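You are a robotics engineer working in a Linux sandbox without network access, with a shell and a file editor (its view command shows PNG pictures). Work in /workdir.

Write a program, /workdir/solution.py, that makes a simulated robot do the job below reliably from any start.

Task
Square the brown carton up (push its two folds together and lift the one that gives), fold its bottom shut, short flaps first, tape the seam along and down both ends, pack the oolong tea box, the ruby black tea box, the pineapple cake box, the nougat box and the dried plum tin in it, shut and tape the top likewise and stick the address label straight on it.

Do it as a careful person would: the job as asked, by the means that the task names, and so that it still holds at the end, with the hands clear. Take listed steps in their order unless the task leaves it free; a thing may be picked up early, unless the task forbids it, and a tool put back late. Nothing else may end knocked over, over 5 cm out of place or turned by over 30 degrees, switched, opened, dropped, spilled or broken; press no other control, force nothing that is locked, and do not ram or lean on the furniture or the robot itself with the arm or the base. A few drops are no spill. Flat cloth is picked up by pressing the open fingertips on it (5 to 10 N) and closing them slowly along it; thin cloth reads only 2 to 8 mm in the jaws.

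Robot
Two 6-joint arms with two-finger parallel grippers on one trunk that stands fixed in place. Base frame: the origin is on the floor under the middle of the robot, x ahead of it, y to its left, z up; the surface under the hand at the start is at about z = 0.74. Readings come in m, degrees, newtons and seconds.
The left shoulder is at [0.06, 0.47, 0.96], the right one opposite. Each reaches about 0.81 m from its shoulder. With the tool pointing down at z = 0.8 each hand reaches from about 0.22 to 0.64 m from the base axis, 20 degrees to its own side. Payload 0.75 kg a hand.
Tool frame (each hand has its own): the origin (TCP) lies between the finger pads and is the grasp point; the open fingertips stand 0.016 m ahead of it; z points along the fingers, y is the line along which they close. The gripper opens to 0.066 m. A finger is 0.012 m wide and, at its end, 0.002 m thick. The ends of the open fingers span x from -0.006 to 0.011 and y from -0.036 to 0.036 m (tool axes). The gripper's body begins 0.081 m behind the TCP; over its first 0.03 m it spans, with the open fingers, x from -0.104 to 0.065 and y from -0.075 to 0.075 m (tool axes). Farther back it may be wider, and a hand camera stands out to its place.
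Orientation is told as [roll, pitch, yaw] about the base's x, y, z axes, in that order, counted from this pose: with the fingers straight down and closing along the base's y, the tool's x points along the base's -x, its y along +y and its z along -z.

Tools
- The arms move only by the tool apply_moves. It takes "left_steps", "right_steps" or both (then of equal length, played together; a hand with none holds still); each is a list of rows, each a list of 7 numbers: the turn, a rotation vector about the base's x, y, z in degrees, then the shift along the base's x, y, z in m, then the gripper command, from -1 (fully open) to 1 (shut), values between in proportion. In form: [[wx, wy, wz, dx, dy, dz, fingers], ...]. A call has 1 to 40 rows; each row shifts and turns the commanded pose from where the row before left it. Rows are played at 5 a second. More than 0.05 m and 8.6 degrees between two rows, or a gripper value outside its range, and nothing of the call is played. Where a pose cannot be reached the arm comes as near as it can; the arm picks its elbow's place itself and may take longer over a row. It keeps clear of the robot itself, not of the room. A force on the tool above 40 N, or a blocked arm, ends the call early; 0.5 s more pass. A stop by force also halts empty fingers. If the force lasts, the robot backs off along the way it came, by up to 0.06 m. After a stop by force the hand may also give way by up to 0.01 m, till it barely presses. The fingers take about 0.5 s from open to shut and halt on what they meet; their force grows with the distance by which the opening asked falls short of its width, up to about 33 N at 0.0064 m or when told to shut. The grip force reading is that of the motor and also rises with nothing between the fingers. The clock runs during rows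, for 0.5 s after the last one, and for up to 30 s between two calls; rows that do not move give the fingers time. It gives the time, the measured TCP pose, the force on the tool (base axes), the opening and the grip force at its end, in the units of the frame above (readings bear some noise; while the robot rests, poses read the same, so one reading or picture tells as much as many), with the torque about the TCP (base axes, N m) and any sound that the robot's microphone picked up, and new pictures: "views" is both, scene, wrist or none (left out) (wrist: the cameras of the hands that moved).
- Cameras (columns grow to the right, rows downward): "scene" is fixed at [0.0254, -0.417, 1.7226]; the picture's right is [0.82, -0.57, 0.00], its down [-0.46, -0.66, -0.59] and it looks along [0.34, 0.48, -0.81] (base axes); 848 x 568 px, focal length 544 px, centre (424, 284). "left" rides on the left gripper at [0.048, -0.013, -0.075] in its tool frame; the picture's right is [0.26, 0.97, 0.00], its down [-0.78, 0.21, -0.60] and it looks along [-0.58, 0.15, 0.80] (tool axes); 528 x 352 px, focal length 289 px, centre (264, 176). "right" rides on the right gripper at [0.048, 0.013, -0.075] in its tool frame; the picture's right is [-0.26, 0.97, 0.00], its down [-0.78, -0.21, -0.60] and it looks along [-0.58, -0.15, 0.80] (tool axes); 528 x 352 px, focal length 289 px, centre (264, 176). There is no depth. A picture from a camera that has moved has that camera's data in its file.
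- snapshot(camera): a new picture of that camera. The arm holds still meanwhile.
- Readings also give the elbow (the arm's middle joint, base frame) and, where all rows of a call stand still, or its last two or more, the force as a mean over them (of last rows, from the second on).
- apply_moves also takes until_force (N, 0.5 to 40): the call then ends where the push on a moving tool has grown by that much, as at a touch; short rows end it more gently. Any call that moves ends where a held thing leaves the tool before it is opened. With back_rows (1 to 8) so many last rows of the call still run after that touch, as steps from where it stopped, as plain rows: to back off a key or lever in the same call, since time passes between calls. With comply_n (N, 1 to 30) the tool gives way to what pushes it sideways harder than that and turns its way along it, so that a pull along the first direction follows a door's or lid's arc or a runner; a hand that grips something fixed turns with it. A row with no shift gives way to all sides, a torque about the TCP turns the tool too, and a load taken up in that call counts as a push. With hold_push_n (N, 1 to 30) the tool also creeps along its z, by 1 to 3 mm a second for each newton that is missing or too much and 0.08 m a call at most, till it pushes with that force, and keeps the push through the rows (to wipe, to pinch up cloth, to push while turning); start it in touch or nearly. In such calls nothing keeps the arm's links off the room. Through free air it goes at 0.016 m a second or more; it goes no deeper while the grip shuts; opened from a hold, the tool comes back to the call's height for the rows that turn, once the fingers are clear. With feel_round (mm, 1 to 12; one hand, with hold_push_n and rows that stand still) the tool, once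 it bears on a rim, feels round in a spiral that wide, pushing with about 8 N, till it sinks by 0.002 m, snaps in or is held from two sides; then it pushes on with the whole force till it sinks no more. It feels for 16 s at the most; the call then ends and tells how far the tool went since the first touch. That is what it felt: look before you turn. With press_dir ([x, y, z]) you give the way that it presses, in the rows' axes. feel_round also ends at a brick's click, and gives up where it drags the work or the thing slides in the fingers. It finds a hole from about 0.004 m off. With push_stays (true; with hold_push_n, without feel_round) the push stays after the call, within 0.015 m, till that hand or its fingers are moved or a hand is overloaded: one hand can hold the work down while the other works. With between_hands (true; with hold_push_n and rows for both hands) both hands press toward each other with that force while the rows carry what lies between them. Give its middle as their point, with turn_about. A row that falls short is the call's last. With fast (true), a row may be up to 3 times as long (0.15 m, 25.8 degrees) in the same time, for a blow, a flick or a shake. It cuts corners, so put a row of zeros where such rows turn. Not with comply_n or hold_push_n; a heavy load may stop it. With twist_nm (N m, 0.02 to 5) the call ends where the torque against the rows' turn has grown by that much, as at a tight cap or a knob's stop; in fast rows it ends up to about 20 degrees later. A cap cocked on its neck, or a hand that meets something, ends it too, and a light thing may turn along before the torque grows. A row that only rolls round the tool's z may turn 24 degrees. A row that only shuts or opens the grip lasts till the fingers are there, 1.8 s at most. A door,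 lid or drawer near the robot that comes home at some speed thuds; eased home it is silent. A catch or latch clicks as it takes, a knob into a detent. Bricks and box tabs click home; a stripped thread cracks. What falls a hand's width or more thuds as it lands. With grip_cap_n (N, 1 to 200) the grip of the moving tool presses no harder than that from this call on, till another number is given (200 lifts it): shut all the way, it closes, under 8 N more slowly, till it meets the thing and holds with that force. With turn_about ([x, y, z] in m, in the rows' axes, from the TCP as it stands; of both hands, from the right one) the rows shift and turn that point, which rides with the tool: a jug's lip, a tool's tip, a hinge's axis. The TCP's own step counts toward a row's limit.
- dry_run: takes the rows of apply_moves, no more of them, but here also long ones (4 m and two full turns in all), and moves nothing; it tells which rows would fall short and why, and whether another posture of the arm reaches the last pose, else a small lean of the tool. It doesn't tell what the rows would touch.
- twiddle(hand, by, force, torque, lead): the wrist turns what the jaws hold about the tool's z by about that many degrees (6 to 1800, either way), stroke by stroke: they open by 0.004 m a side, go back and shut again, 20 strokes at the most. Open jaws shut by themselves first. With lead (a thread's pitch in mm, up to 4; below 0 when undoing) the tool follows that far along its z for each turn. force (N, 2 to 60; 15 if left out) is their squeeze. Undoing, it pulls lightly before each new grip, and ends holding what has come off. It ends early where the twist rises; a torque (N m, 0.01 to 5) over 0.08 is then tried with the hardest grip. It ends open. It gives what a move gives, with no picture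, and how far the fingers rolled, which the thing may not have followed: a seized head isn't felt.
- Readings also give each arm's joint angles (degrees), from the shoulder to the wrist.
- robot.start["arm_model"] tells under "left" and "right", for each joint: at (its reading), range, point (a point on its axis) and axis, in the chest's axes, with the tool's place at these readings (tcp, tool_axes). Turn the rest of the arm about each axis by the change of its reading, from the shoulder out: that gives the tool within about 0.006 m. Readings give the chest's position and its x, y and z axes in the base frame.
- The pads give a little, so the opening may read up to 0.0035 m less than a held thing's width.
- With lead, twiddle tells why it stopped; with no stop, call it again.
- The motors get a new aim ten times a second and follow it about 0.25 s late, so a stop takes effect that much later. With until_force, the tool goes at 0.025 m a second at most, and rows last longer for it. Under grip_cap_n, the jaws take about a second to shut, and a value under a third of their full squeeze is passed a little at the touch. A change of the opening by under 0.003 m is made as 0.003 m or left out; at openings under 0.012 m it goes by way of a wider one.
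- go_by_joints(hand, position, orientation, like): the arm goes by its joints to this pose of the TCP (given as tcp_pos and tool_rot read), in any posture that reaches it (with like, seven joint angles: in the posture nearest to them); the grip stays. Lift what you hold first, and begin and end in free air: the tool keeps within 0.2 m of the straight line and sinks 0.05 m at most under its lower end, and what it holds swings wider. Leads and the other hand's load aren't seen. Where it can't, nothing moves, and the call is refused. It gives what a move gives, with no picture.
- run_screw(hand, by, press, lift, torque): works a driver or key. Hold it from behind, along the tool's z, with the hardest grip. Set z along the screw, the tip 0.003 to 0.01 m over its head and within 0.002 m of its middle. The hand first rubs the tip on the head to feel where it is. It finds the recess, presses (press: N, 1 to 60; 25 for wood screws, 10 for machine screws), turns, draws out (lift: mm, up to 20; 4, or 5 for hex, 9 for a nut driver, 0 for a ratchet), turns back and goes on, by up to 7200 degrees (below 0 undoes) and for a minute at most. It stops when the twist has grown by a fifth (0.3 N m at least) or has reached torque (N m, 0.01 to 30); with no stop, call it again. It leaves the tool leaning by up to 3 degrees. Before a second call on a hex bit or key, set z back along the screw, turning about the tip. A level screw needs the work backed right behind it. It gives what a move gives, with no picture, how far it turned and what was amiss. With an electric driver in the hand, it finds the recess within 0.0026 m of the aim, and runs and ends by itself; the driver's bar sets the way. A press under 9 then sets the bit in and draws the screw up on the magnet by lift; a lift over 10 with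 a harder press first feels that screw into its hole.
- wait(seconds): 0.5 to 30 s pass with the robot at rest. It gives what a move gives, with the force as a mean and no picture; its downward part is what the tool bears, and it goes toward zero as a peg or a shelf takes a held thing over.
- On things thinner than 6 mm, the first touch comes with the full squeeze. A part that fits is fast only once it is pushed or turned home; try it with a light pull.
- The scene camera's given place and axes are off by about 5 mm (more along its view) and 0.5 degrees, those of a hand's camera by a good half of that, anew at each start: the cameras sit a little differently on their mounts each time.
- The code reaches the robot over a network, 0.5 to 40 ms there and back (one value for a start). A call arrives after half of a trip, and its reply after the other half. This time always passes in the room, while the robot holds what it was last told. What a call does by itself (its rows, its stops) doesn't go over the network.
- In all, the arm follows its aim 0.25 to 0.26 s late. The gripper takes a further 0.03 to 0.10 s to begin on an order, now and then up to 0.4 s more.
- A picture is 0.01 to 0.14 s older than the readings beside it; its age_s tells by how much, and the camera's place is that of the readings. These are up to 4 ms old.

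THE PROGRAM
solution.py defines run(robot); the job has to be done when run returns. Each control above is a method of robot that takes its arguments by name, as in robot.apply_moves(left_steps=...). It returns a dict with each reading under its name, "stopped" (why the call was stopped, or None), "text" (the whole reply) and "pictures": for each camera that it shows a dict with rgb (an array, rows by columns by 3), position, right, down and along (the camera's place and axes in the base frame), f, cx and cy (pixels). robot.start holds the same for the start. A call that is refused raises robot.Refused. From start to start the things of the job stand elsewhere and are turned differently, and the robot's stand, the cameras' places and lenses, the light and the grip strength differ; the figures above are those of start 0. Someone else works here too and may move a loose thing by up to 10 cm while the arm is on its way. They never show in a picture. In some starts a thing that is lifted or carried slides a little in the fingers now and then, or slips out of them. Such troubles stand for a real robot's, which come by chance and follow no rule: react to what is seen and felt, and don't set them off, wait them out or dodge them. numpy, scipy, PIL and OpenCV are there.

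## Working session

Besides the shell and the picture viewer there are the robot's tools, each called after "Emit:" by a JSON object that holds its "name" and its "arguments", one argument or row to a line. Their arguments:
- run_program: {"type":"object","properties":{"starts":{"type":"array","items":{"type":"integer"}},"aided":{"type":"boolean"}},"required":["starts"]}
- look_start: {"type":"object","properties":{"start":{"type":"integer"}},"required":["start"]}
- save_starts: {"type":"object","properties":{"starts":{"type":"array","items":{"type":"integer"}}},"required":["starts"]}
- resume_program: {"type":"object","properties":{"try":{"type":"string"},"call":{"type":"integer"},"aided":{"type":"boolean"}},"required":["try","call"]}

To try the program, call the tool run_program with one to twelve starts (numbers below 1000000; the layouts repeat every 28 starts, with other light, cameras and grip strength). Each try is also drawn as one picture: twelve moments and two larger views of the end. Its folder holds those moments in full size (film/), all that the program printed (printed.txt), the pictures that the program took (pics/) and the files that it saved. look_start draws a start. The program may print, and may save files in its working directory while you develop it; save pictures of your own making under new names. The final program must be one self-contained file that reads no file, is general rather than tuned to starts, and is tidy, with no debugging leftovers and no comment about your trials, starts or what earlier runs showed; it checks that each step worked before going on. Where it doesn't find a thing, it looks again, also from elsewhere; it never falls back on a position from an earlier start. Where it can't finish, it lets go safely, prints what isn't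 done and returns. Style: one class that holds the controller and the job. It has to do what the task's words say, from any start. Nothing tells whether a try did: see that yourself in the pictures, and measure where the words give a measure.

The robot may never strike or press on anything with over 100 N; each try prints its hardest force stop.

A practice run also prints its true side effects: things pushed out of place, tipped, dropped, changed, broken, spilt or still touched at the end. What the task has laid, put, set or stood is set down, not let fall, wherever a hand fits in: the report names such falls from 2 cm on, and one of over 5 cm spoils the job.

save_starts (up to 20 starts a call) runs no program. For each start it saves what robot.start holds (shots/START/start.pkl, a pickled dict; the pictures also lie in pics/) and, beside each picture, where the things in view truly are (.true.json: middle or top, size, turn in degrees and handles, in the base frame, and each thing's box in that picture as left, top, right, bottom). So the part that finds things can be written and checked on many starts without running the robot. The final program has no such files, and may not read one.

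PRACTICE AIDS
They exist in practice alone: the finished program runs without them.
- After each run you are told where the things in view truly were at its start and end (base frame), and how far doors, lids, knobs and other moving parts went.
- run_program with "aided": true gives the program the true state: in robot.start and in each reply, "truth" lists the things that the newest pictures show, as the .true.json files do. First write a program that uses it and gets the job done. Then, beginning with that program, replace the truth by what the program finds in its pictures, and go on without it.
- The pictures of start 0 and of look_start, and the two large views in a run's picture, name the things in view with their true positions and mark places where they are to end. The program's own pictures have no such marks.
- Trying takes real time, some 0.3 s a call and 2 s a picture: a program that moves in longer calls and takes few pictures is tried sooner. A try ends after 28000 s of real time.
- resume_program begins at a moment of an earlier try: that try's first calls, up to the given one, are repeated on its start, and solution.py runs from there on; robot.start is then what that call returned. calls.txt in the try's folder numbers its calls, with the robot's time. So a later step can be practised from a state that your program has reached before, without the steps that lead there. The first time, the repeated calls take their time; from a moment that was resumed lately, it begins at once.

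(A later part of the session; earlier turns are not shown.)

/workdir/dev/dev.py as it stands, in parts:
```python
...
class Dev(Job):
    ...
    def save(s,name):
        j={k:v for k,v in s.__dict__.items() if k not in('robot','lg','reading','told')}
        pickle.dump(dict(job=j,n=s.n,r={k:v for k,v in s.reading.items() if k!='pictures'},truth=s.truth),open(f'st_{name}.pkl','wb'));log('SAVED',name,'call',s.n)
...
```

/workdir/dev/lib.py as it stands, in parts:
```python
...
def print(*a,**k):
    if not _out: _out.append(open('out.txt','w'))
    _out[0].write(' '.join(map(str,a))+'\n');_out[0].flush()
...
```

```bash
cd /workdir; grep -vE "touch_down|   fit" runs/104_start133/out.txt | cut -c1-170 | head -70
```

```text
       carton(520,155,742,-90,0) 
SAVED ready call 34
  swing left (-4,-25,115,-3,92,-5)
  swing right (5,-25,115,0,90,6)
       Kw=178 lw=2 
[43] 99s approach l:(489,282,789) e(0,2,-1) r(0,0,1) F(1,0,1) w0 r:(495,-123,791) e(0,1,0) r(0,0,0) F(2,1,2) w0 
       rw=2 
[71] 112s open_out l:(490,267,759) e(1,2,3) r(0,0,0) F(1,1,2) w0 r:(494,-115,756) e(0,-2,-2) r(0,0,0) F(5,3,-3) w0 
       carton(519,150,742,-89,0) 
[73] 114s open_out l:(489,253,762) e(4,1,4) r(0,0,0) F(-3,1,4) w0 r:(493,-97,766) e(2,-2,-1) r(0,0,0) F(0,-2,-3) w0 
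       carton(520,166,742,-90,0) 
[75] 115s open_out l:(483,239,763) e(3,-2,4) r(-1,-1,0) F(-3,1,2) w0 r:(488,-76,777) e(0,3,1) r(0,0,0) F(0,0,-2) w0 
[77] 116s open_out l:(483,239,763) e(3,-2,4) r(-1,-1,0) F(-3,1,0) w0 r:(485,-73,802) e(0,4,2) r(1,0,0) F(1,2,-3) w0 
[79] 118s open_out l:(483,238,763) e(3,-2,4) r(-1,-1,0) F(-1,1,1) w0 r:(479,-67,822) e(-1,1,-1) r(0,0,0) F(-1,-1,-3) w0 
[81] 119s open_out l:(484,236,767) e(1,-2,2) r(0,0,0) F(0,0,-4) w0 r:(475,-50,843) e(0,0,0) r(0,0,0) F(-4,-6,0) w0 
[83] 120s open_out l:(486,236,769) e(3,-3,4) r(-1,0,0) F(1,-2,-3) w0 r:(472,-34,855) e(0,1,1) r(0,0,0) F(-6,-6,-1) w0 
[85] 121s open_out l:(481,240,774) e(-1,0,1) r(0,0,0) F(4,-1,-3) w0 r:(470,-20,863) e(0,0,0) r(0,0,0) F(-6,-7,0) w0 
[87] 123s open_out l:(485,163,783) e(2,-2,6) r(-1,0,0) F(-4,2,2) w0 r:(477,-83,873) e(0,0,0) r(0,0,0) F(6,6,-1) w0 
[89] 124s open_out l:(487,155,786) e(4,-1,6) r(0,-1,0) F(-3,1,2) w0 r:(475,-67,878) e(0,0,1) r(0,0,0) F(-6,-5,-1) w0 
[91] 126s open_out l:(484,157,785) e(1,1,4) r(0,-1,0) F(0,0,2) w0 r:(473,-45,877) e(0,0,0) r(0,0,0) F(-6,-6,0) w0 
[93] 127s open_out l:(487,158,785) e(4,0,6) r(-1,-1,0) F(-4,2,2) w0 r:(470,-21,871) e(-2,0,1) r(0,0,0) F(-7,-8,-1) w0 
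[95] 128s open_out l:(484,159,782) e(0,0,2) r(0,-1,0) F(4,-2,-4) w0 r:(476,-48,877) e(0,-1,-1) r(0,0,0) F(6,6,-1) w0 
[97] 129s open_out l:(486,160,781) e(1,-1,4) r(-1,0,0) F(2,0,-3) w0 r:(481,-71,880) e(2,0,0) r(0,0,0) F(6,7,0) w0 
[99] 130s open_out l:(486,177,775) e(-1,1,2) r(0,0,0) F(5,-2,-4) w0 r:(484,-92,876) e(0,0,-1) r(0,0,0) F(7,5,0) w0 
[101] 132s open_out l:(489,260,769) e(1,1,1) r(0,0,0) F(5,-2,-4) w0 r:(486,-41,870) e(0,-1,1) r(0,0,0) F(-6,-6,-1) w0 
[103] 133s open_out l:(492,261,762) e(2,-1,5) r(0,0,0) F(-4,2,3) w0 r:(491,-63,858) e(0,-2,0) r(0,0,0) F(6,6,-1) w0 
[105] 134s open_out l:(492,262,761) e(2,-5,5) r(0,0,0) F(2,-5,10) w0 r:(496,-87,840) e(1,-2,-1) r(0,0,0) F(6,6,-1) w0 
[107] 137s open_out l:(492,281,898) e(2,1,3) r(0,0,0) F(0,0,-3) w0 r:(497,-113,958) e(2,-1,-1) r(0,0,0) F(1,0,-3) w0 
       carton(517,178,742,-91,0) 
# trying again: the carton did not give
#   line [1688, 1022]
[115] 143s withdraw l:(360,209,1091) e(-1,0,1) r(0,0,0) F(-3,4,-2) w66 
  swing left (-41,-2,83,0,86,15)
[118] 146s withdraw r:(432,-145,1088) e(0,1,0) r(0,-1,0) F(8,7,4) w66 
  swing right (39,21,51,6,97,-50)
[127] 154s approach l:(486,305,790) e(-1,1,0) r(0,0,0) F(1,0,2) w0 r:(487,-98,792) e(-1,2,1) r(0,0,0) F(2,1,1) w0 
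[155] 168s open_out l:(486,290,755) e(-1,2,0) r(0,0,0) F(0,1,1) w0 r:(488,-92,757) e(1,-2,-1) r(0,0,0) F(5,5,-3) w0 
       carton(515,173,742,-89,0) 
[157] 169s open_out l:(488,290,755) e(6,14,-1) r(1,0,1) F(-4,15,2) w0 r:(492,-91,760) e(8,-20,-9) r(-2,1,-1) F(-1,-15,-2) w0 
       carton(518,173,742,-89,0) 
[159] 170s open_out l:(489,290,755) e(12,25,-2) r(1,-1,2) F(-3,26,3) w0 r:(497,-90,763) e(17,-35,-15) r(-3,1,-2) F(-2,-27,-2) w0 
       Kw=176 lw=4 rw=4 
[161] 171s open_out l:(489,290,755) e(12,25,-2) r(1,-1,2) F(-2,22,2) w0 r:(497,-85,796) e(20,-31,-5) r(-2,0,-2) F(-1,-20,-1) w0 
       Kw=163 lw=17 rw=17 
[163] 173s open_out l:(490,289,754) e(12,24,-2) r(1,-1,2) F(2,18,0) w0 r:(495,-70,830) e(21,-25,6) r(-1,-1,-2) F(0,-17,4) w0 
       Kw=148 lw=32 rw=32 
[165] 174s open_out l:(490,290,755) e(8,23,-6) r(1,0,2) F(1,16,-5) w0 r:(494,-54,852) e(23,-20,10) r(-1,-2,-1) F(-4,-20,10) w0 
       Kw=137 lw=43 rw=43 
[167] 175s open_out l:(488,290,754) e(5,21,-7) r(1,0,2) F(3,12,5) w0 r:(491,-36,869) e(21,-17,13) r(0,-2,-1) F(-3,-17,11) w0 
       carton(517,171,742,-89,0) Kw=128 lw=53 rw=53 
[169] 176s open_out l:(486,287,763) e(4,16,-5) r(1,0,1) F(5,11,-5) w0 r:(489,-19,883) e(19,-14,19) r(0,-2,-1) F(-3,-14,11) w0 
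       carton(515,168,747,-89,3) Kw=115 lw=65 rw=65 
[171] 178s open_out l:(484,199,772) e(1,1,0) r(0,0,0) F(-4,4,2) w0 r:(478,-71,876) e(2,-3,-1) r(0,0,0) F(5,4,-1) w0 
       carton(509,77,753,-91,5) Kw=95 lw=85 rw=85 
[173] 179s open_out l:(488,197,771) e(1,1,0) r(0,0,0) F(-4,3,1) w0 r:(484,-63,889) e(1,-3,1) r(0,0,0) F(-7,-7,0) w0 
       carton(508,74,757,-93,5) 
[175] 180s open_out l:(489,198,772) e(2,1,1) r(0,0,0) F(-4,2,1) w0 r:(483,-39,892) e(1,-2,2) r(0,0,0) F(-6,-8,-1) w0 
       carton(507,73,759,-94,6) Kw=84 lw=96 rw=96 
[177] 182s open_out l:(490,200,772) e(3,2,1) r(0,0,0) F(-3,4,1) w0 r:(484,-15,889) e(2,-3,1) r(0,0,0) F(-8,-11,-1) w0 
       Kw=74 lw=106 rw=106 
[179] 183s open_out l:(486,198,768) e(-1,1,-3) r(0,0,-1) F(5,-1,-5) w0 r:(484,-38,893) e(1,0,2) r(0,0,0) F(7,7,0) w0 
       carton(505,72,757,-94,7) Kw=85 lw=95 rw=95 
[181] 184s open_out l:(485,199,767) e(-2,1,-2) r(0,0,0) F(4,0,-5) w0 r:(484,-62,890) e(0,0,0) r(0,0,0) F(6,6,0) w0 
       carton(507,74,755,-93,6) Kw=95 lw=85 rw=85 
[183] 185s open_out l:(486,210,766) e(-1,0,-1) r(0,0,0) F(5,-2,-4) w0 r:(485,-80,882) e(0,0,0) r(0,1,0) F(6,6,0) w0 
       carton(515,90,742,-91,0) Kw=110 lw=70 rw=70 
[185] 186s open_out l:(488,290,763) e(0,1,0) r(0,0,0) F(5,-2,-5) w0 r:(485,-24,872) e(-1,1,1) r(0,0,0) F(-6,-7,-1) w0 
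       carton(527,168,742,-94,0) Kw=121 lw=59 rw=59 
[187] 187s open_out l:(492,289,760) e(4,0,5) r(0,-1,0) F(-6,3,10) w0 r:(488,-42,859) e(1,0,0) r(0,0,0) F(7,7,-1) w0 
       carton(531,167,742,-94,0) Kw=130 lw=50 rw=50 
```

```bash
cd /workdir; sed -n 9,28p runs/104_start133/out.txt | cut -c1-170; echo; sed -n 1,44p runs/104_start135/out.txt | cut -c1-170
```

```text
  swing left (-4,-25,115,-3,92,-5)
  swing right (5,-25,115,0,90,6)
   fit7 card n3 (512,157,1,0) q0.75 sd(0,0,0,0)
       Kw=178 lw=2 
   fit8 card n3 (512,157,1,0) q0.75 sd(0,0,0,0)
[43] 99s approach l:(489,282,789) e(0,2,-1) r(0,0,1) F(1,0,1) w0 r:(495,-123,791) e(0,1,0) r(0,0,0) F(2,1,2) w0 
   fit9 card n3 (513,156,1,0) q0.66 sd(1,0,0,0)
       rw=2 
   fit10 card n3 (513,156,1,0) q0.65 sd(1,0,0,0)
[51] 104s touch_down l:(493,279,769) e(3,0,4) r(0,-1,0) F(-3,1,1) w0 r:(495,-126,765) e(0,-2,0) r(0,0,0) F(0,1,1) w0 
[53] 104s touch_down l:(493,279,767) e(3,0,3) r(0,-1,0) F(-3,1,3) w0 r:(495,-127,763) e(0,-2,-1) r(0,0,0) F(-1,-2,1) w0 
[55] 105s touch_down l:(493,279,766) e(3,0,4) r(0,-1,0) F(-3,2,2) w0 r:(495,-127,762) e(0,-3,-1) r(0,0,0) F(0,0,2) w0 
[57] 106s touch_down l:(493,279,765) e(3,0,5) r(0,-1,0) F(-3,1,3) w0 r:(495,-128,760) e(0,-3,-1) r(0,0,0) F(0,0,2) w0 
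[59] 107s touch_down l:(494,278,765) e(4,-1,5) r(0,-1,0) F(-2,0,2) w0 r:(495,-128,759) e(0,-3,0) r(0,0,0) F(1,0,2) w0 
[61] 108s touch_down l:(493,279,763) e(4,-1,5) r(0,-1,0) F(-3,0,2) w0 r:(494,-128,757) e(0,-3,-1) r(0,0,0) F(-1,-1,2) w0 
[63] 108s touch_down l:(493,279,760) e(4,0,4) r(0,-1,0) F(-3,1,2) w0 r:(498,-125,758) e(3,-1,1) r(0,0,0) F(-5,-4,2) w0 
[65] 109s touch_down l:(494,279,759) e(4,0,4) r(0,-1,0) F(-3,1,3) w0 r:(498,-125,756) e(3,-1,1) r(0,0,0) F(-5,-4,2) w0 
[67] 110s touch_down l:(494,279,758) e(4,0,4) r(0,-1,0) F(-3,1,1) w0 r:(498,-125,756) e(3,-1,2) r(0,0,0) F(-4,-3,1) w0 
[69] 111s touch_down l:(494,279,756) e(4,0,4) r(0,-1,0) F(-4,1,2) w0 r:(498,-125,754) e(3,-1,2) r(0,0,0) F(-4,-3,3) w0 
[71] 112s open_out l:(490,267,759) e(1,2,3) r(0,0,0) F(1,1,2) w0 r:(494,-115,756) e(0,-2,-2) r(0,0,0) F(5,3,-3) w0 

   fit1 card n21 (484,77,-7) q0.05 sd(1,1,0)
       lw=2 
   fit2 card n21 (418,208,1) q0.65 sd(0,0,0)
   fit3 table n21 (209) q0.06 sd(0)
   fit4 table n21 (299) q0.01 sd(2)
   fit5 table n21 (209) q0.06 sd(0)
   fit6 table n21 (468) q0.01 sd(2)
  swing left (-5,-25,115,2,90,-6)
  swing right (7,-25,115,-5,89,3)
   fit7 table n3 (208) q0.18 sd(0)
       carton(420,205,742,-90,0) Kw=178 rw=2 
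   fit8 table n3 (208) q0.18 sd(0)
   fit9 scarlet n21 (328,-177,6,2) q0.84 sd(0,0,0,0)
   fit10 scarlet n21 (328,-177,6,2) q0.84 sd(0,0,0,0)
SAVED ready call 41
   fit11 card n3 (417,206,0,3) q0.73 sd(0,0,0,0)
   fit12 card n3 (417,206,0,3) q0.74 sd(0,0,0,0)
[48] 103s approach l:(394,331,792) e(-1,2,1) r(0,0,0) F(1,0,3) w0 r:(397,-73,790) e(0,2,-1) r(0,0,0) F(2,2,2) w0 
   fit13 card n3 (418,209,0,3) q0.52 sd(0,0,0,0)
   fit14 card n3 (418,209,0,3) q0.52 sd(0,0,0,0)
[56] 108s touch_down l:(394,331,766) e(-1,-2,1) r(0,0,0) F(1,0,1) w0 r:(399,-70,769) e(1,1,3) r(0,0,0) F(-3,-5,3) w0 
[58] 108s touch_down l:(394,332,765) e(-1,-1,1) r(0,0,0) F(-1,1,2) w0 r:(400,-69,769) e(2,2,5) r(1,0,0) F(-2,-3,2) w0 
[60] 109s touch_down l:(394,332,763) e(-2,0,1) r(0,0,0) F(0,0,2) w0 r:(400,-69,768) e(2,3,5) r(1,0,0) F(-2,-3,3) w0 
[62] 110s touch_down l:(393,333,760) e(-2,1,-1) r(0,0,0) F(-1,0,4) w0 r:(400,-69,766) e(2,3,5) r(1,0,0) F(-2,-3,2) w0 
[64] 111s touch_down l:(397,332,761) e(1,-1,2) r(0,0,0) F(-3,1,3) w0 r:(400,-69,765) e(2,3,5) r(1,0,0) F(-2,-3,2) w0 
[66] 111s touch_down l:(398,331,760) e(2,-2,2) r(0,0,0) F(-3,1,2) w0 r:(400,-68,764) e(2,3,6) r(1,0,0) F(-1,-1,2) w0 
[68] 112s touch_down l:(398,331,759) e(3,-2,2) r(-1,0,0) F(-3,2,3) w0 r:(400,-68,763) e(2,4,6) r(1,-1,0) F(-2,0,2) w0 
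[70] 113s touch_down l:(399,331,759) e(3,-2,4) r(-1,0,0) F(-6,3,10) w0 r:(400,-68,761) e(3,4,6) r(1,0,0) F(0,0,2) w0 
[72] 114s touch_down r:(400,-68,760) e(2,4,6) r(1,0,0) F(0,-1,2) w0 
[74] 114s touch_down r:(400,-68,759) e(2,3,7) r(1,0,0) F(-2,-3,5) w0 
[76] 116s open_out l:(395,320,759) e(0,1,0) r(0,0,0) F(-1,2,2) w0 r:(400,-64,762) e(3,-4,-2) r(-1,0,0) F(5,4,-4) w0 
       carton(419,201,742,-89,0) 
[78] 118s open_out l:(397,320,759) e(5,12,-2) r(1,0,1) F(-3,18,2) w0 r:(404,-64,763) e(8,-21,-12) r(-3,1,-1) F(0,-19,-2) w0 
       carton(427,201,742,-90,0) 
[80] 119s open_out l:(398,320,759) e(8,21,-4) r(2,-1,2) F(-3,29,1) w0 r:(406,-63,764) e(12,-34,-20) r(-4,2,-2) F(-1,-29,-2) w0 
[82] 120s open_out l:(397,319,760) e(8,19,-3) r(1,0,2) F(-2,26,1) w0 r:(399,-64,766) e(8,-37,-42) r(-6,2,-1) F(4,-20,-8) w0 
  [84] !! stopped in row 3 (right hand): the arm was blocked; the commanded pose is now the measured one
[84] 121s open_out l:(396,319,759) e(0,0,0) r(0,0,0) F(-1,1,0) w0 r:(401,-63,777) e(0,0,0) r(0,0,0) F(2,1,1) w0 
       carton(426,200,744,-90,1) Kw=175 lw=5 rw=5 
[86] 124s open_out l:(404,333,906) e(8,0,7) r(0,-1,0) F(1,-1,-4) w0 r:(403,-73,923) e(5,2,12) r(2,-1,0) F(0,-1,-3) w0 
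       carton(426,200,742,-90,0) Kw=178 lw=2 rw=2 
   fit15 card n3 (423,200,0,2) q0.74 sd(0,0,0,0)
   fit16 card n3 (423,200,0,2) q0.74 sd(0,0,0,0)
# trying again: the carton did not give
```

```bash
cd /workdir; for r in 097_* 104_* 102_* 101_*; do for d in runs/$r; do echo $d; awk '/touch_down/{l=$0} /open_out/{if(!n++)print substr(l,1,150); if(n<=3) print substr($0,1,150)}' $d/out.txt; done; done
```

```text
runs/097_start34
[57] 105s touch_down r:(449,-274,758) e(4,0,6) r(1,0,0) F(-5,-3,9) w0 
[58] 107s open_out l:(443,117,759) e(3,1,4) r(0,0,0) F(3,1,0) w0 r:(447,-266,760) e(1,-4,-2) r(0,1,0) F(5,-2,-4) w0 
[59] 108s open_out l:(451,116,764) e(13,25,-7) r(1,1,2) F(-3,31,-1) w0 r:(452,-266,763) e(4,-25,-9) r(-1,2,-1) F(-2,-28,-3) w0 
[60] 109s open_out l:(453,115,765) e(15,24,-6) r(1,1,2) F(-3,25,-2) w0 r:(454,-263,794) e(8,-26,-5) r(-1,1,-2) F(-1,-23,0) w0 
runs/097_start35
[53] 104s touch_down r:(449,-175,760) e(1,2,3) r(0,0,0) F(-6,-4,8) w0 
[54] 106s open_out l:(450,218,760) e(4,6,3) r(0,-1,0) F(1,8,12) w0 r:(447,-166,761) e(-2,-2,-4) r(0,1,-1) F(4,4,-4) w0 
[55] 108s open_out l:(454,217,763) e(12,26,-4) r(1,0,3) F(-2,29,0) w0 r:(455,-166,766) e(6,-30,-15) r(-3,2,-1) F(-3,-28,-1) w0 
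[56] 109s open_out l:(455,216,764) e(13,25,-3) r(1,-1,3) F(-1,25,-1) w0 r:(458,-163,793) e(12,-29,-13) r(-2,1,-3) F(-1,-25,0) w0 
runs/097_start38
[56] 108s touch_down l:(444,224,755) e(-1,-4,3) r(0,0,-1) F(-8,5,10) w0 r:(452,-178,756) e(4,-2,4) r(0,0,0) F(-5,-4,8) w0 
[57] 110s open_out l:(445,219,754) e(4,5,3) r(0,-1,0) F(0,6,8) w0 r:(449,-167,757) e(0,-3,-3) r(0,1,0) F(5,4,-2) w0 
[58] 111s open_out l:(446,214,756) e(8,22,-6) r(1,0,2) F(-3,25,0) w0 r:(457,-165,762) e(8,-29,-14) r(-3,2,-1) F(-2,-24,-2) w0 
[59] 112s open_out l:(447,213,757) e(9,21,-5) r(1,0,2) F(-2,21,-3) w0 r:(457,-161,793) e(11,-27,-9) r(-2,1,-2) F(-1,-20,0) w0 
runs/097_start39
[55] 108s touch_down r:(406,-179,758) e(4,-1,4) r(0,0,-1) F(-7,-7,12) w0 
[56] 109s open_out l:(406,216,757) e(6,4,2) r(0,-1,1) F(-4,10,12) w0 r:(404,-166,761) e(1,-1,-2) r(0,1,0) F(4,4,-2) w0 
[57] 111s open_out l:(410,213,759) e(12,21,-6) r(1,0,3) F(-2,30,-2) w0 r:(412,-168,764) e(5,-31,-15) r(-3,2,-2) F(-3,-33,-2) w0 
[58] 112s open_out l:(411,212,760) e(13,20,-5) r(1,-1,2) F(-1,28,-1) w0 r:(414,-165,792) e(11,-30,-13) r(-3,2,-2) F(-2,-27,-1) w0 
runs/097_start41
[52] 102s touch_down l:(408,276,762) e(2,0,4) r(0,0,0) F(-3,1,7) w0 
[53] 104s open_out l:(402,263,761) e(0,1,2) r(-1,0,0) F(1,4,1) w0 r:(405,-120,765) e(1,-5,-4) r(-1,0,-1) F(3,1,-3) w0 
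[54] 106s open_out l:(406,264,763) e(7,22,-5) r(1,0,3) F(-2,30,-3) w0 r:(412,-118,769) e(9,-33,-18) r(-4,2,-2) F(-3,-33,-1) w0 
[55] 107s open_out l:(406,263,763) e(7,21,-4) r(0,0,3) F(0,28,-3) w0 r:(416,-115,797) e(15,-31,-15) r(-4,1,-2) F(-1,-28,0) w0 
runs/097_start45
[55] 107s touch_down r:(400,-174,759) e(2,1,5) r(0,0,0) F(-6,-5,8) w0 
[56] 109s open_out l:(397,225,757) e(3,10,2) r(0,-1,1) F(-9,17,22) w0 r:(397,-165,761) e(-2,-3,-2) r(0,0,-1) F(3,4,-3) w0 
[57] 111s open_out l:(400,217,761) e(9,23,-4) r(1,-1,2) F(0,29,-1) w0 r:(407,-163,767) e(6,-30,-14) r(-3,2,-2) F(-2,-31,-2) w0 
[58] 112s open_out l:(400,217,762) e(9,22,-4) r(1,-1,3) F(-1,25,-1) w0 r:(408,-159,795) e(9,-27,-11) r(-3,1,-2) F(-1,-24,-1) w0 
runs/097_start46
[54] 106s touch_down r:(403,-222,758) e(3,1,3) r(0,0,0) F(-7,-4,11) w0 
[55] 108s open_out l:(400,173,757) e(5,5,2) r(0,-1,1) F(-1,6,8) w0 r:(401,-213,760) e(0,-3,-2) r(0,0,-1) F(3,2,-3) w0 
[56] 109s open_out l:(404,169,761) e(10,22,-8) r(1,0,3) F(-2,29,0) w0 r:(410,-212,764) e(3,-26,-12) r(-2,2,-2) F(-2,-29,-2) w0 
[57] 110s open_out l:(405,168,762) e(11,21,-7) r(1,0,3) F(-3,24,-1) w0 r:(411,-209,792) e(8,-26,-11) r(-2,1,-2) F(-2,-24,0) w0 
runs/097_start47
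[56] 106s touch_down l:(455,223,757) e(2,0,4) r(0,-1,0) F(-6,4,10) w0 r:(450,-182,756) e(2,-2,3) r(0,0,-1) F(-3,-3,6) w0 
[57] 108s open_out l:(454,215,757) e(6,6,3) r(0,-1,1) F(1,7,8) w0 r:(445,-171,757) e(-3,-3,-4) r(0,1,0) F(4,4,-3) w0 
[58] 110s open_out l:(455,211,759) e(11,24,-5) r(1,0,2) F(0,25,0) w0 r:(456,-168,764) e(7,-29,-12) r(-3,2,-1) F(-2,-26,-1) w0 
[59] 111s open_out l:(456,211,759) e(12,23,-4) r(1,0,2) F(-1,22,-3) w0 r:(456,-164,793) e(11,-27,-9) r(-2,1,-2) F(-1,-22,0) w0 
runs/097_start48
[54] 105s touch_down l:(392,282,756) e(4,0,2) r(0,0,0) F(-6,6,12) w0 r:(394,-120,758) e(2,2,3) r(0,0,0) F(-4,-2,6) w0 
[55] 108s open_out l:(390,272,757) e(5,5,2) r(0,-1,0) F(-1,9,10) w0 r:(391,-109,759) e(0,-1,-4) r(0,0,0) F(3,2,-2) w0 
[56] 109s open_out l:(397,271,760) e(14,24,-3) r(1,-2,3) F(-1,32,1) w0 r:(401,-111,764) e(10,-32,-19) r(-4,2,-1) F(-1,-31,-1) w0 
[57] 110s open_out l:(397,270,761) e(14,23,-3) r(1,-2,3) F(-2,28,0) w0 r:(403,-107,793) e(14,-29,-15) r(-3,1,-2) F(-1,-28,2) w0 
runs/097_start49
[56] 106s touch_down l:(490,280,755) e(1,-1,3) r(0,0,0) F(-6,3,7) w0 r:(496,-121,755) e(1,2,3) r(0,0,0) F(-6,-4,4) w0 
[57] 108s open_out l:(489,272,754) e(4,6,3) r(0,-1,1) F(0,6,8) w0 r:(494,-110,757) e(0,0,-2) r(0,0,0) F(4,3,-2) w0 
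[58] 110s open_out l:(493,269,758) e(13,26,0) r(1,-1,3) F(-2,26,-2) w0 r:(504,-110,764) e(16,-32,-12) r(-3,1,-1) F(0,-27,-1) w0 
[59] 111s open_out l:(492,268,758) e(13,25,1) r(0,-1,3) F(-2,21,-1) w0 r:(503,-106,791) e(18,-31,-9) r(-2,0,-2) F(0,-22,-1) w0 
runs/097_start52
[58] 109s touch_down r:(406,-123,760) e(3,0,3) r(1,0,0) F(-6,-6,9) w0 
[59] 111s open_out l:(401,271,760) e(4,5,2) r(0,-1,1) F(-2,9,10) w0 r:(403,-112,761) e(0,-2,-4) r(0,0,-1) F(4,5,-2) w0 
[60] 112s open_out l:(404,267,762) e(10,21,-4) r(2,-1,2) F(-1,29,-1) w0 r:(411,-113,765) e(9,-33,-19) r(-4,2,-1) F(-2,-31,-1) w0 
[61] 113s open_out l:(404,267,763) e(11,20,-4) r(1,-1,2) F(-1,28,-1) w0 r:(413,-110,794) e(14,-31,-15) r(-3,1,-2) F(-2,-28,1) w0 
runs/097_start53
[52] 104s touch_down r:(395,-231,758) e(0,-2,2) r(0,0,0) F(-4,-3,8) w0 
[53] 106s open_out l:(398,169,758) e(2,8,2) r(0,0,1) F(-3,10,13) w0 r:(393,-220,760) e(-4,-3,-2) r(0,0,0) F(3,3,-4) w0 
[54] 108s open_out l:(400,162,762) e(0,0,0) r(0,0,0) F(-2,0,1) w0 r:(404,-219,765) e(0,0,0) r(0,0,0) F(1,1,1) w0 
[55] 111s open_out l:(402,174,899) e(6,-3,6) r(0,0,0) F(0,0,-2) w0 r:(399,-234,896) e(4,0,-5) r(-1,0,-1) F(1,0,-3) w0 
runs/104_start114
[68] 110s touch_down r:(454,-122,757) e(0,2,5) r(0,0,0) F(-7,-7,8) w0 
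[70] 112s open_out l:(452,269,756) e(0,4,-1) r(0,0,0) F(1,1,5) w0 r:(455,-114,761) e(0,0,1) r(0,0,0) F(5,4,-3) w0 
[72] 113s open_out l:(454,267,758) e(7,14,-1) r(1,-1,1) F(1,15,1) w0 r:(458,-114,763) e(5,-18,-7) r(-2,1,-1) F(-1,-15,-2) w0 
[74] 114s open_out l:(455,268,759) e(11,25,-2) r(1,-1,2) F(-2,26,-2) w0 r:(461,-113,766) e(10,-32,-14) r(-3,1,-1) F(-2,-27,-1) w0 
runs/104_start116
[57] 103s touch_down r:(444,-274,761) e(-1,0,2) r(0,0,0) F(-4,-3,10) w0 
[59] 105s open_out l:(444,117,761) e(-1,2,-1) r(0,0,0) F(4,-3,-3) w0 r:(445,-266,762) e(0,-3,-2) r(0,0,0) F(5,3,-4) w0 
[61] 106s open_out l:(446,116,763) e(5,13,-5) r(1,0,1) F(-3,16,0) w0 r:(449,-265,765) e(3,-14,-5) r(-1,0,0) F(-2,-15,-2) w0 
[63] 107s open_out l:(451,117,766) e(12,25,-8) r(1,1,2) F(-3,25,-2) w0 r:(453,-264,766) e(5,-24,-9) r(-1,1,-1) F(-2,-25,-2) w0 
runs/104_start118
[62] 108s touch_down l:(448,126,758) e(1,-2,3) r(0,0,0) F(-6,5,7) w0 r:(449,-277,758) e(2,0,3) r(0,0,0) F(-8,-4,10) w0 
[64] 109s open_out l:(448,115,758) e(1,2,-1) r(0,0,0) F(5,-3,-3) w0 r:(446,-268,760) e(-1,-2,-2) r(0,0,0) F(5,2,-4) w0 
[66] 110s open_out l:(450,115,761) e(7,15,-4) r(1,0,1) F(-2,17,0) w0 r:(449,-268,761) e(0,-14,-5) r(-1,1,-1) F(-1,-16,-3) w0 
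[68] 111s open_out l:(453,115,762) e(13,26,-8) r(2,0,2) F(-2,26,-2) w0 r:(452,-267,763) e(2,-24,-9) r(-2,1,-1) F(-1,-25,-3) w0 
runs/104_start133
[69] 111s touch_down l:(494,279,756) e(4,0,4) r(0,-1,0) F(-4,1,2) w0 r:(498,-125,754) e(3,-1,2) r(0,0,0) F(-4,-3,3) w0 
[71] 112s open_out l:(490,267,759) e(1,2,3) r(0,0,0) F(1,1,2) w0 r:(494,-115,756) e(0,-2,-2) r(0,0,0) F(5,3,-3) w0 
[73] 114s open_out l:(489,253,762) e(4,1,4) r(0,0,0) F(-3,1,4) w0 r:(493,-97,766) e(2,-2,-1) r(0,0,0) F(0,-2,-3) w0 
[75] 115s open_out l:(483,239,763) e(3,-2,4) r(-1,-1,0) F(-3,1,2) w0 r:(488,-76,777) e(0,3,1) r(0,0,0) F(0,0,-2) w0 
runs/104_start135
[74] 114s touch_down r:(400,-68,759) e(2,3,7) r(1,0,0) F(-2,-3,5) w0 
[76] 116s open_out l:(395,320,759) e(0,1,0) r(0,0,0) F(-1,2,2) w0 r:(400,-64,762) e(3,-4,-2) r(-1,0,0) F(5,4,-4) w0 
[78] 118s open_out l:(397,320,759) e(5,12,-2) r(1,0,1) F(-3,18,2) w0 r:(404,-64,763) e(8,-21,-12) r(-3,1,-1) F(0,-19,-2) w0 
[80] 119s open_out l:(398,320,759) e(8,21,-4) r(2,-1,2) F(-3,29,1) w0 r:(406,-63,764) e(12,-34,-20) r(-4,2,-2) F(-1,-29,-2) w0 
runs/102_start57
[54] 109s touch_down l:(405,228,758) e(2,1,3) r(0,0,0) F(-7,5,9) w0 r:(408,-176,758) e(3,0,3) r(0,0,0) F(-5,-5,9) w0 
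[55] 111s open_out l:(402,215,759) e(-1,2,0) r(0,0,0) F(0,0,1) w0 r:(405,-167,760) e(0,-1,-2) r(0,0,0) F(4,3,-4) w0 
[56] 112s open_out l:(405,214,760) e(4,12,-3) r(1,0,1) F(0,16,0) w0 r:(409,-167,761) e(1,-17,-10) r(-2,1,0) F(-2,-17,-3) w0 
[57] 113s open_out l:(407,215,761) e(9,23,-6) r(2,0,2) F(-2,28,-1) w0 r:(413,-166,764) e(4,-30,-16) r(-4,2,-1) F(-1,-28,-2) w0 
runs/101_start44
[103] 135s touch_down l:(385,331,760) e(3,1,2) r(0,0,0) F(-8,6,13) w0 
[105] 138s open_out l:(382,317,761) e(-1,2,0) r(0,0,0) F(1,0,1) w0 r:(397,-64,763) e(1,-2,-1) r(0,0,0) F(5,5,-2) w0 
[107] 139s open_out l:(385,317,762) e(4,12,-1) r(1,0,1) F(-2,18,0) w0 r:(400,-64,764) e(7,-19,-10) r(-2,1,0) F(-2,-19,-1) w0 
[109] 140s open_out l:(386,318,763) e(8,22,-3) r(2,-1,3) F(-2,27,-2) w0 r:(405,-63,767) e(13,-32,-17) r(-4,1,-1) F(0,-30,-1) w0 
runs/101_start57
[93] 129s touch_down l:(364,231,758) e(3,0,3) r(0,0,0) F(-7,6,11) w0 r:(369,-172,759) e(3,1,4) r(0,0,0) F(-7,-7,10) w0 
[95] 132s open_out l:(362,219,759) e(0,2,-1) r(0,0,0) F(0,1,1) w0 r:(367,-163,760) e(-1,-2,-2) r(0,0,0) F(3,2,-4) w0 
[97] 133s open_out l:(365,220,759) e(5,15,-5) r(1,0,2) F(-1,19,0) w0 r:(371,-162,762) e(1,-16,-10) r(-2,1,0) F(-1,-18,-2) w0 
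[99] 135s open_out l:(367,219,760) e(8,24,-8) r(2,0,3) F(-2,29,-1) w0 r:(375,-162,764) e(3,-29,-16) r(-4,2,-1) F(-2,-31,-2) w0 
```

View /workdir/runs/103_start118/film.png

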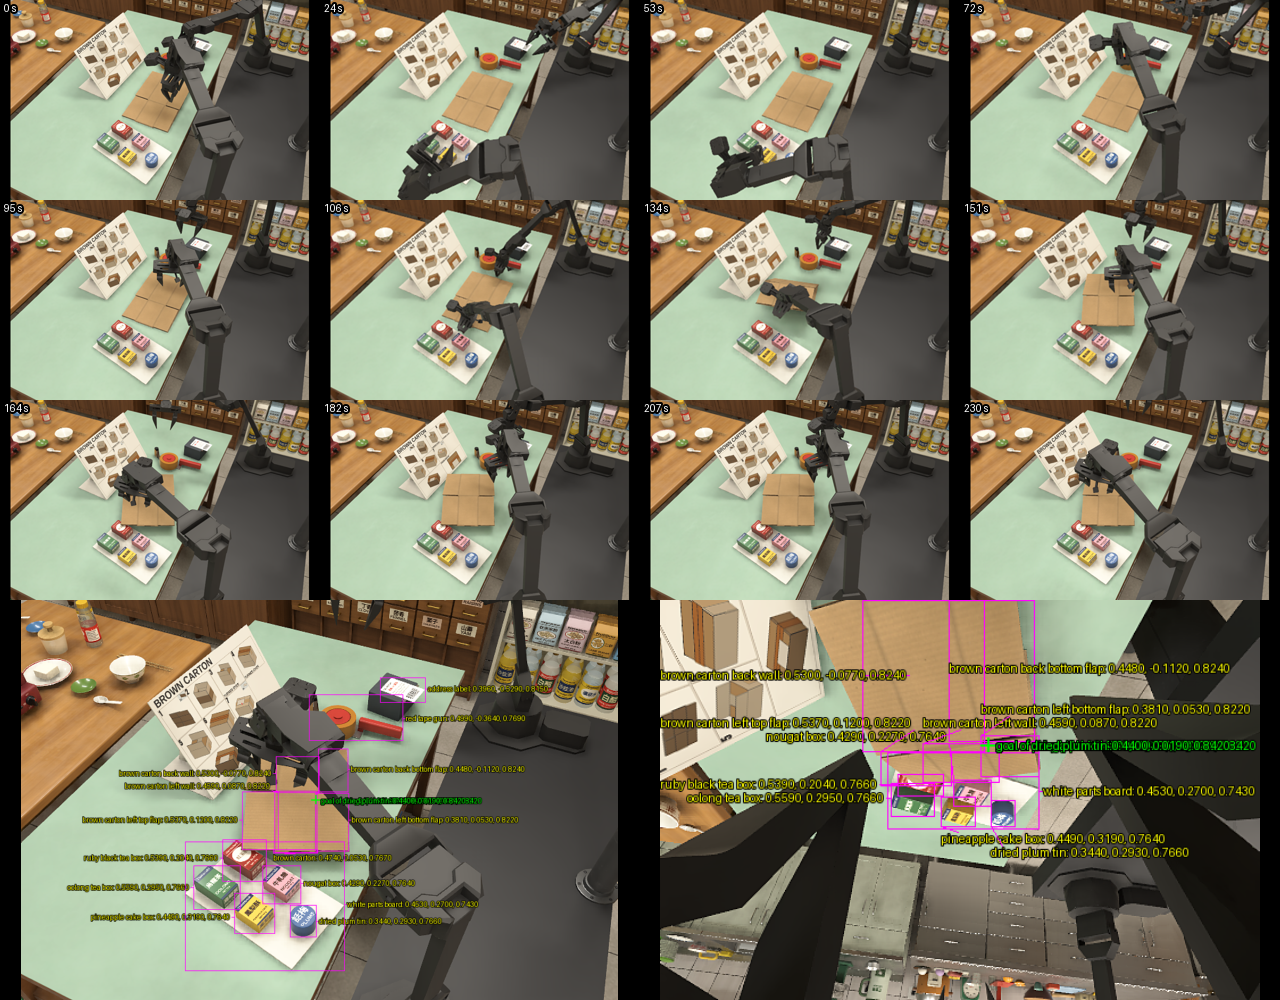

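```bash
cd /workdir; grep -vE "touch_down" runs/104_start118/out.txt | cut -c1-170 | tail -48; sed -n 34,147p runs/103_start118/calls.txt | awk '{printf "%s:%s:%s  ", $1,$2,substr($4,1,4)}'; ls runs/103_start118/pics | grep png | tail -n +22 | tr '\n' ' '
```

```text
  swing right (5,-25,115,0,92,5)
   fit7 card n3 (467,5,0,2) q0.74 sd(0,0,0,0)
       carton(470,5,742,-90,0) Kw=178 lw=2 
   fit8 card n3 (467,5,0,2) q0.74 sd(0,0,0,0)
[43] 99s approach l:(447,131,791) e(1,2,0) r(0,0,0) F(1,-1,2) w0 r:(442,-275,791) e(-1,0,1) r(0,0,0) F(2,0,3) w0 
   fit9 card n3 (469,4,0,2) q0.66 sd(1,0,0,0)
       rw=2 
   fit10 card n3 (469,4,0,2) q0.66 sd(1,0,0,0)
[64] 109s open_out l:(448,115,758) e(1,2,-1) r(0,0,0) F(5,-3,-3) w0 r:(446,-268,760) e(-1,-2,-2) r(0,0,0) F(5,2,-4) w0 
       carton(469,-1,742,-89,0) 
[66] 110s open_out l:(450,115,761) e(7,15,-4) r(1,0,1) F(-2,17,0) w0 r:(449,-268,761) e(0,-14,-5) r(-1,1,-1) F(-1,-16,-3) w0 
       carton(477,-2,744,-90,1) 
[68] 111s open_out l:(453,115,762) e(13,26,-8) r(2,0,2) F(-2,26,-2) w0 r:(452,-267,763) e(2,-24,-9) r(-2,1,-1) F(-1,-25,-3) w0 
       carton(480,-1,745,-90,1) 
[70] 113s open_out l:(455,115,763) e(14,26,-7) r(2,0,2) F(-2,23,-2) w0 r:(453,-263,793) e(6,-24,-6) r(-2,1,-1) F(-1,-20,-2) w0 
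       Kw=164 lw=16 rw=16 
[72] 114s open_out l:(454,115,763) e(13,25,-8) r(1,0,2) F(4,16,-3) w0 r:(455,-251,826) e(11,-21,1) r(-1,-1,-2) F(-1,-19,4) w0 
       Kw=151 lw=29 rw=29 
[74] 115s open_out l:(456,114,765) e(11,25,-11) r(2,1,1) F(-1,20,-2) w0 r:(454,-232,855) e(12,-18,8) r(0,-2,-1) F(0,-16,7) w0 
       carton(482,-4,745,-90,2) Kw=136 lw=44 rw=44 
[76] 116s open_out l:(455,114,764) e(10,22,-10) r(2,1,1) F(0,13,1) w0 r:(454,-211,875) e(14,-12,13) r(0,-2,-1) F(1,-11,7) w0 
       Kw=125 lw=55 rw=55 
[78] 117s open_out l:(449,113,767) e(6,15,-11) r(1,1,1) F(7,7,-5) w0 r:(454,-197,885) e(14,-11,12) r(0,-2,-1) F(0,-13,13) w0 
       carton(478,-6,747,-89,3) Kw=116 lw=64 rw=64 
[80] 120s open_out l:(444,29,775) e(2,4,-4) r(0,1,1) F(-4,6,1) w0 r:(442,-249,884) e(1,-2,0) r(0,0,-1) F(4,1,0) w0 
       carton(472,-92,751,-89,5) Kw=98 lw=82 rw=82 
[82] 121s open_out l:(447,26,772) e(2,5,-3) r(1,0,0) F(1,-1,1) w0 r:(446,-239,894) e(2,-2,0) r(0,0,0) F(-5,-5,0) w0 
       carton(471,-96,753,-91,4) Kw=95 lw=85 rw=85 
[84] 122s open_out l:(446,25,775) e(1,4,-3) r(0,0,0) F(1,0,0) w0 r:(445,-216,896) e(1,-3,-1) r(0,0,0) F(-5,-5,0) w0 
       carton(470,-99,755,-91,5) Kw=84 lw=96 rw=96 
[86] 123s open_out l:(447,26,774) e(1,4,-3) r(0,0,0) F(2,2,0) w0 r:(445,-190,896) e(1,-2,1) r(0,0,0) F(-4,-5,1) w0 
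       Kw=75 lw=105 rw=105 
[88] 124s open_out l:(444,24,772) e(-1,2,-5) r(0,0,0) F(0,2,-5) w0 r:(444,-214,894) e(0,-1,-3) r(0,0,0) F(5,1,-1) w0 
       carton(469,-100,753,-90,4) Kw=84 lw=96 rw=96 
[90] 125s open_out l:(445,25,771) e(-1,2,-4) r(0,0,0) F(1,2,-4) w0 r:(444,-238,892) e(-1,0,-3) r(0,0,0) F(5,2,-1) w0 
       carton(470,-97,751,-90,4) Kw=94 lw=86 rw=86 
[92] 127s open_out l:(446,35,771) e(0,0,-1) r(0,0,0) F(0,1,-4) w0 r:(445,-255,885) e(0,1,-1) r(0,0,0) F(5,4,-1) w0 
       carton(474,-84,742,-90,0) Kw=110 lw=70 rw=70 
[94] 128s open_out l:(446,115,765) e(-1,0,-3) r(0,0,0) F(4,-3,-4) w0 r:(446,-200,876) e(0,1,1) r(0,0,0) F(-5,-4,-1) w0 
       carton(485,-15,742,-93,0) Kw=116 lw=64 rw=64 
[96] 130s open_out l:(449,113,764) e(2,-1,5) r(0,0,0) F(-7,6,8) w0 r:(447,-218,862) e(0,0,-1) r(0,0,0) F(6,3,0) w0 
       carton(488,-7,742,-93,0) Kw=129 lw=51 rw=51 
[98] 131s open_out l:(447,117,758) e(0,1,0) r(0,0,0) F(1,0,5) w0 r:(447,-235,845) e(0,2,0) r(0,0,0) F(2,1,2) w0 
       Kw=137 lw=43 rw=43 
[100] 134s open_out l:(450,131,897) e(3,3,-1) r(0,0,0) F(-2,0,-3) w0 r:(449,-264,961) e(2,-1,-2) r(0,0,0) F(1,0,-3) w0 
   fit11 card n3 (486,-7,-4,43) q0.64 sd(0,0,0,0)
   fit12 card n3 (486,-7,-4,43) q0.64 sd(0,0,0,0)
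SAVED opened call 107
34:90.0:go_b  35:90.8:go_b  36:93.7:appl  37:94.9:appl  38:94.9:snap  39:95.0:snap  40:95.0:snap  41:98.9:appl  42:100.5:appl  43:100.5:snap  44:100.5:snap  45:100.6:snap  46:103.1:appl  47:103.9:appl  48:104.6:appl  49:105.4:appl  50:106.2:appl  51:106.9:appl  52:107.7:appl  53:108.5:appl  54:109.8:appl  55:111.0:appl  56:112.2:appl  57:113.3:appl  58:114.5:appl  59:115.6:appl  60:116.8:appl  61:118.1:appl  62:120.5:appl  63:121.7:appl  64:122.8:appl  65:124.0:appl  66:124.9:appl  67:125.9:appl  68:127.1:appl  69:128.8:appl  70:129.8:appl  71:130.7:appl  72:133.7:appl  73:136.7:appl  74:137.8:appl  75:137.9:snap  76:137.9:snap  77:137.9:snap  78:141.2:appl  79:142.3:appl  80:142.4:snap  81:142.4:snap  82:142.5:snap  83:145.3:appl  84:146.1:go_b  85:147.3:appl  86:148.1:go_b  87:149.5:appl  88:150.7:appl  89:150.7:snap  90:150.8:snap  91:150.8:snap  92:154.3:appl  93:155.4:appl  94:155.5:snap  95:155.5:snap  96:155.6:snap  97:162.6:appl  98:163.7:appl  99:163.8:snap  100:163.8:snap  101:163.8:snap  102:171.3:appl  103:172.1:go_b  104:173.5:appl  105:174.3:go_b  106:175.7:appl  107:176.8:appl  108:176.8:snap  109:176.9:snap  110:177.0:snap  111:180.3:appl  112:181.4:appl  113:181.5:snap  114:181.5:snap  115:181.6:snap  116:188.7:appl  117:189.8:appl  118:189.8:snap  119:189.9:snap  120:189.9:snap  121:197.2:appl  122:198.1:go_b  123:199.4:appl  124:200.2:go_b  125:201.6:appl  126:202.8:appl  127:202.8:snap  128:202.9:snap  129:202.9:snap  130:206.1:appl  131:207.2:appl  132:207.3:snap  133:207.3:snap  134:207.4:snap  135:214.3:appl  136:215.4:appl  137:215.5:snap  138:215.5:snap  139:215.6:snap  140:222.9:appl  141:223.7:go_b  142:225.1:appl  143:225.9:go_b  144:227.1:appl  145:227.9:go_b  146:229.1:appl  147:230.0:go_b  040_left.png 041_right.png 044_scene.png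 050_left.png 051_right.png 052_scene.png 056_left.png 057_right.png 058_scene.png 093_left.png 094_right.png 095_scene.png 098_left.png 099_right.png 100_scene.png 108_left.png 109_right.png 110_scene.png 113_left.png 114_right.png 115_scene.png 118_left.png 120_right.png 121_scene.png 129_left.png 130_right.png 131_scene.png 134_left.png 135_right.png 136_scene.png 139_left.png 140_right.png 141_scene.png 149_left.png 150_right.png 151_scene.png 154_left.png 155_right.png 156_scene.png 159_left.png 160_right.png 161_scene.png 
```

```bash
cd /workdir; ls runs/103_start118/film; cat mont.py | head -20; python3 - <<'EOF'
from PIL import Image
import glob
f=sorted(glob.glob('/workdir/runs/103_start118/film/*'))
a=Image.open([x for x in f if '134' in x][0] if any('134' in x for x in f) else f[6]).convert('RGB');print(a.size)
b=Image.open('/workdir/runs/103_start118/pics/095_scene.png').convert('RGB')
m=Image.new('RGB',(1400,600))
m.paste(a.crop((a.size[0]*.2,a.size[1]*.1,a.size[0]*.75,a.size[1]*.8)).resize((700,600)),(0,0));m.paste(b.crop((170,57,636,454)).resize((700,600)),(700,0));m.save('v/m.png')
EOF
```

```text
00_0s.png
01_24s.png
02_53s.png
03_72s.png
04_95s.png
05_106s.png
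06_134s.png
07_151s.png
08_164s.png
09_182s.png
10_207s.png
11_230s.png
import sys
from PIL import Image,ImageDraw
def mont(files,out='v/m.png',cols=3,w=660):
    ims=[Image.open(f).convert('RGB') for f in files]
    h=int(w*352/528)
    rows=(len(ims)+cols-1)//cols
    W=Image.new('RGB',(cols*w,rows*h))
    for i,(im,f) in enumerate(zip(ims,files)):
        im=im.resize((w,h),Image.LANCZOS); ImageDraw.Draw(im).text((4,4),f.split('/')[-1],fill=(255,255,0))
        W.paste(im,((i%cols)*w,(i//cols)*h))
    W.save(out)
if __name__=='__main__':
    mont(sys.argv[3:],cols=int(sys.argv[1]),w=int(sys.argv[2]))
(640, 400)
```

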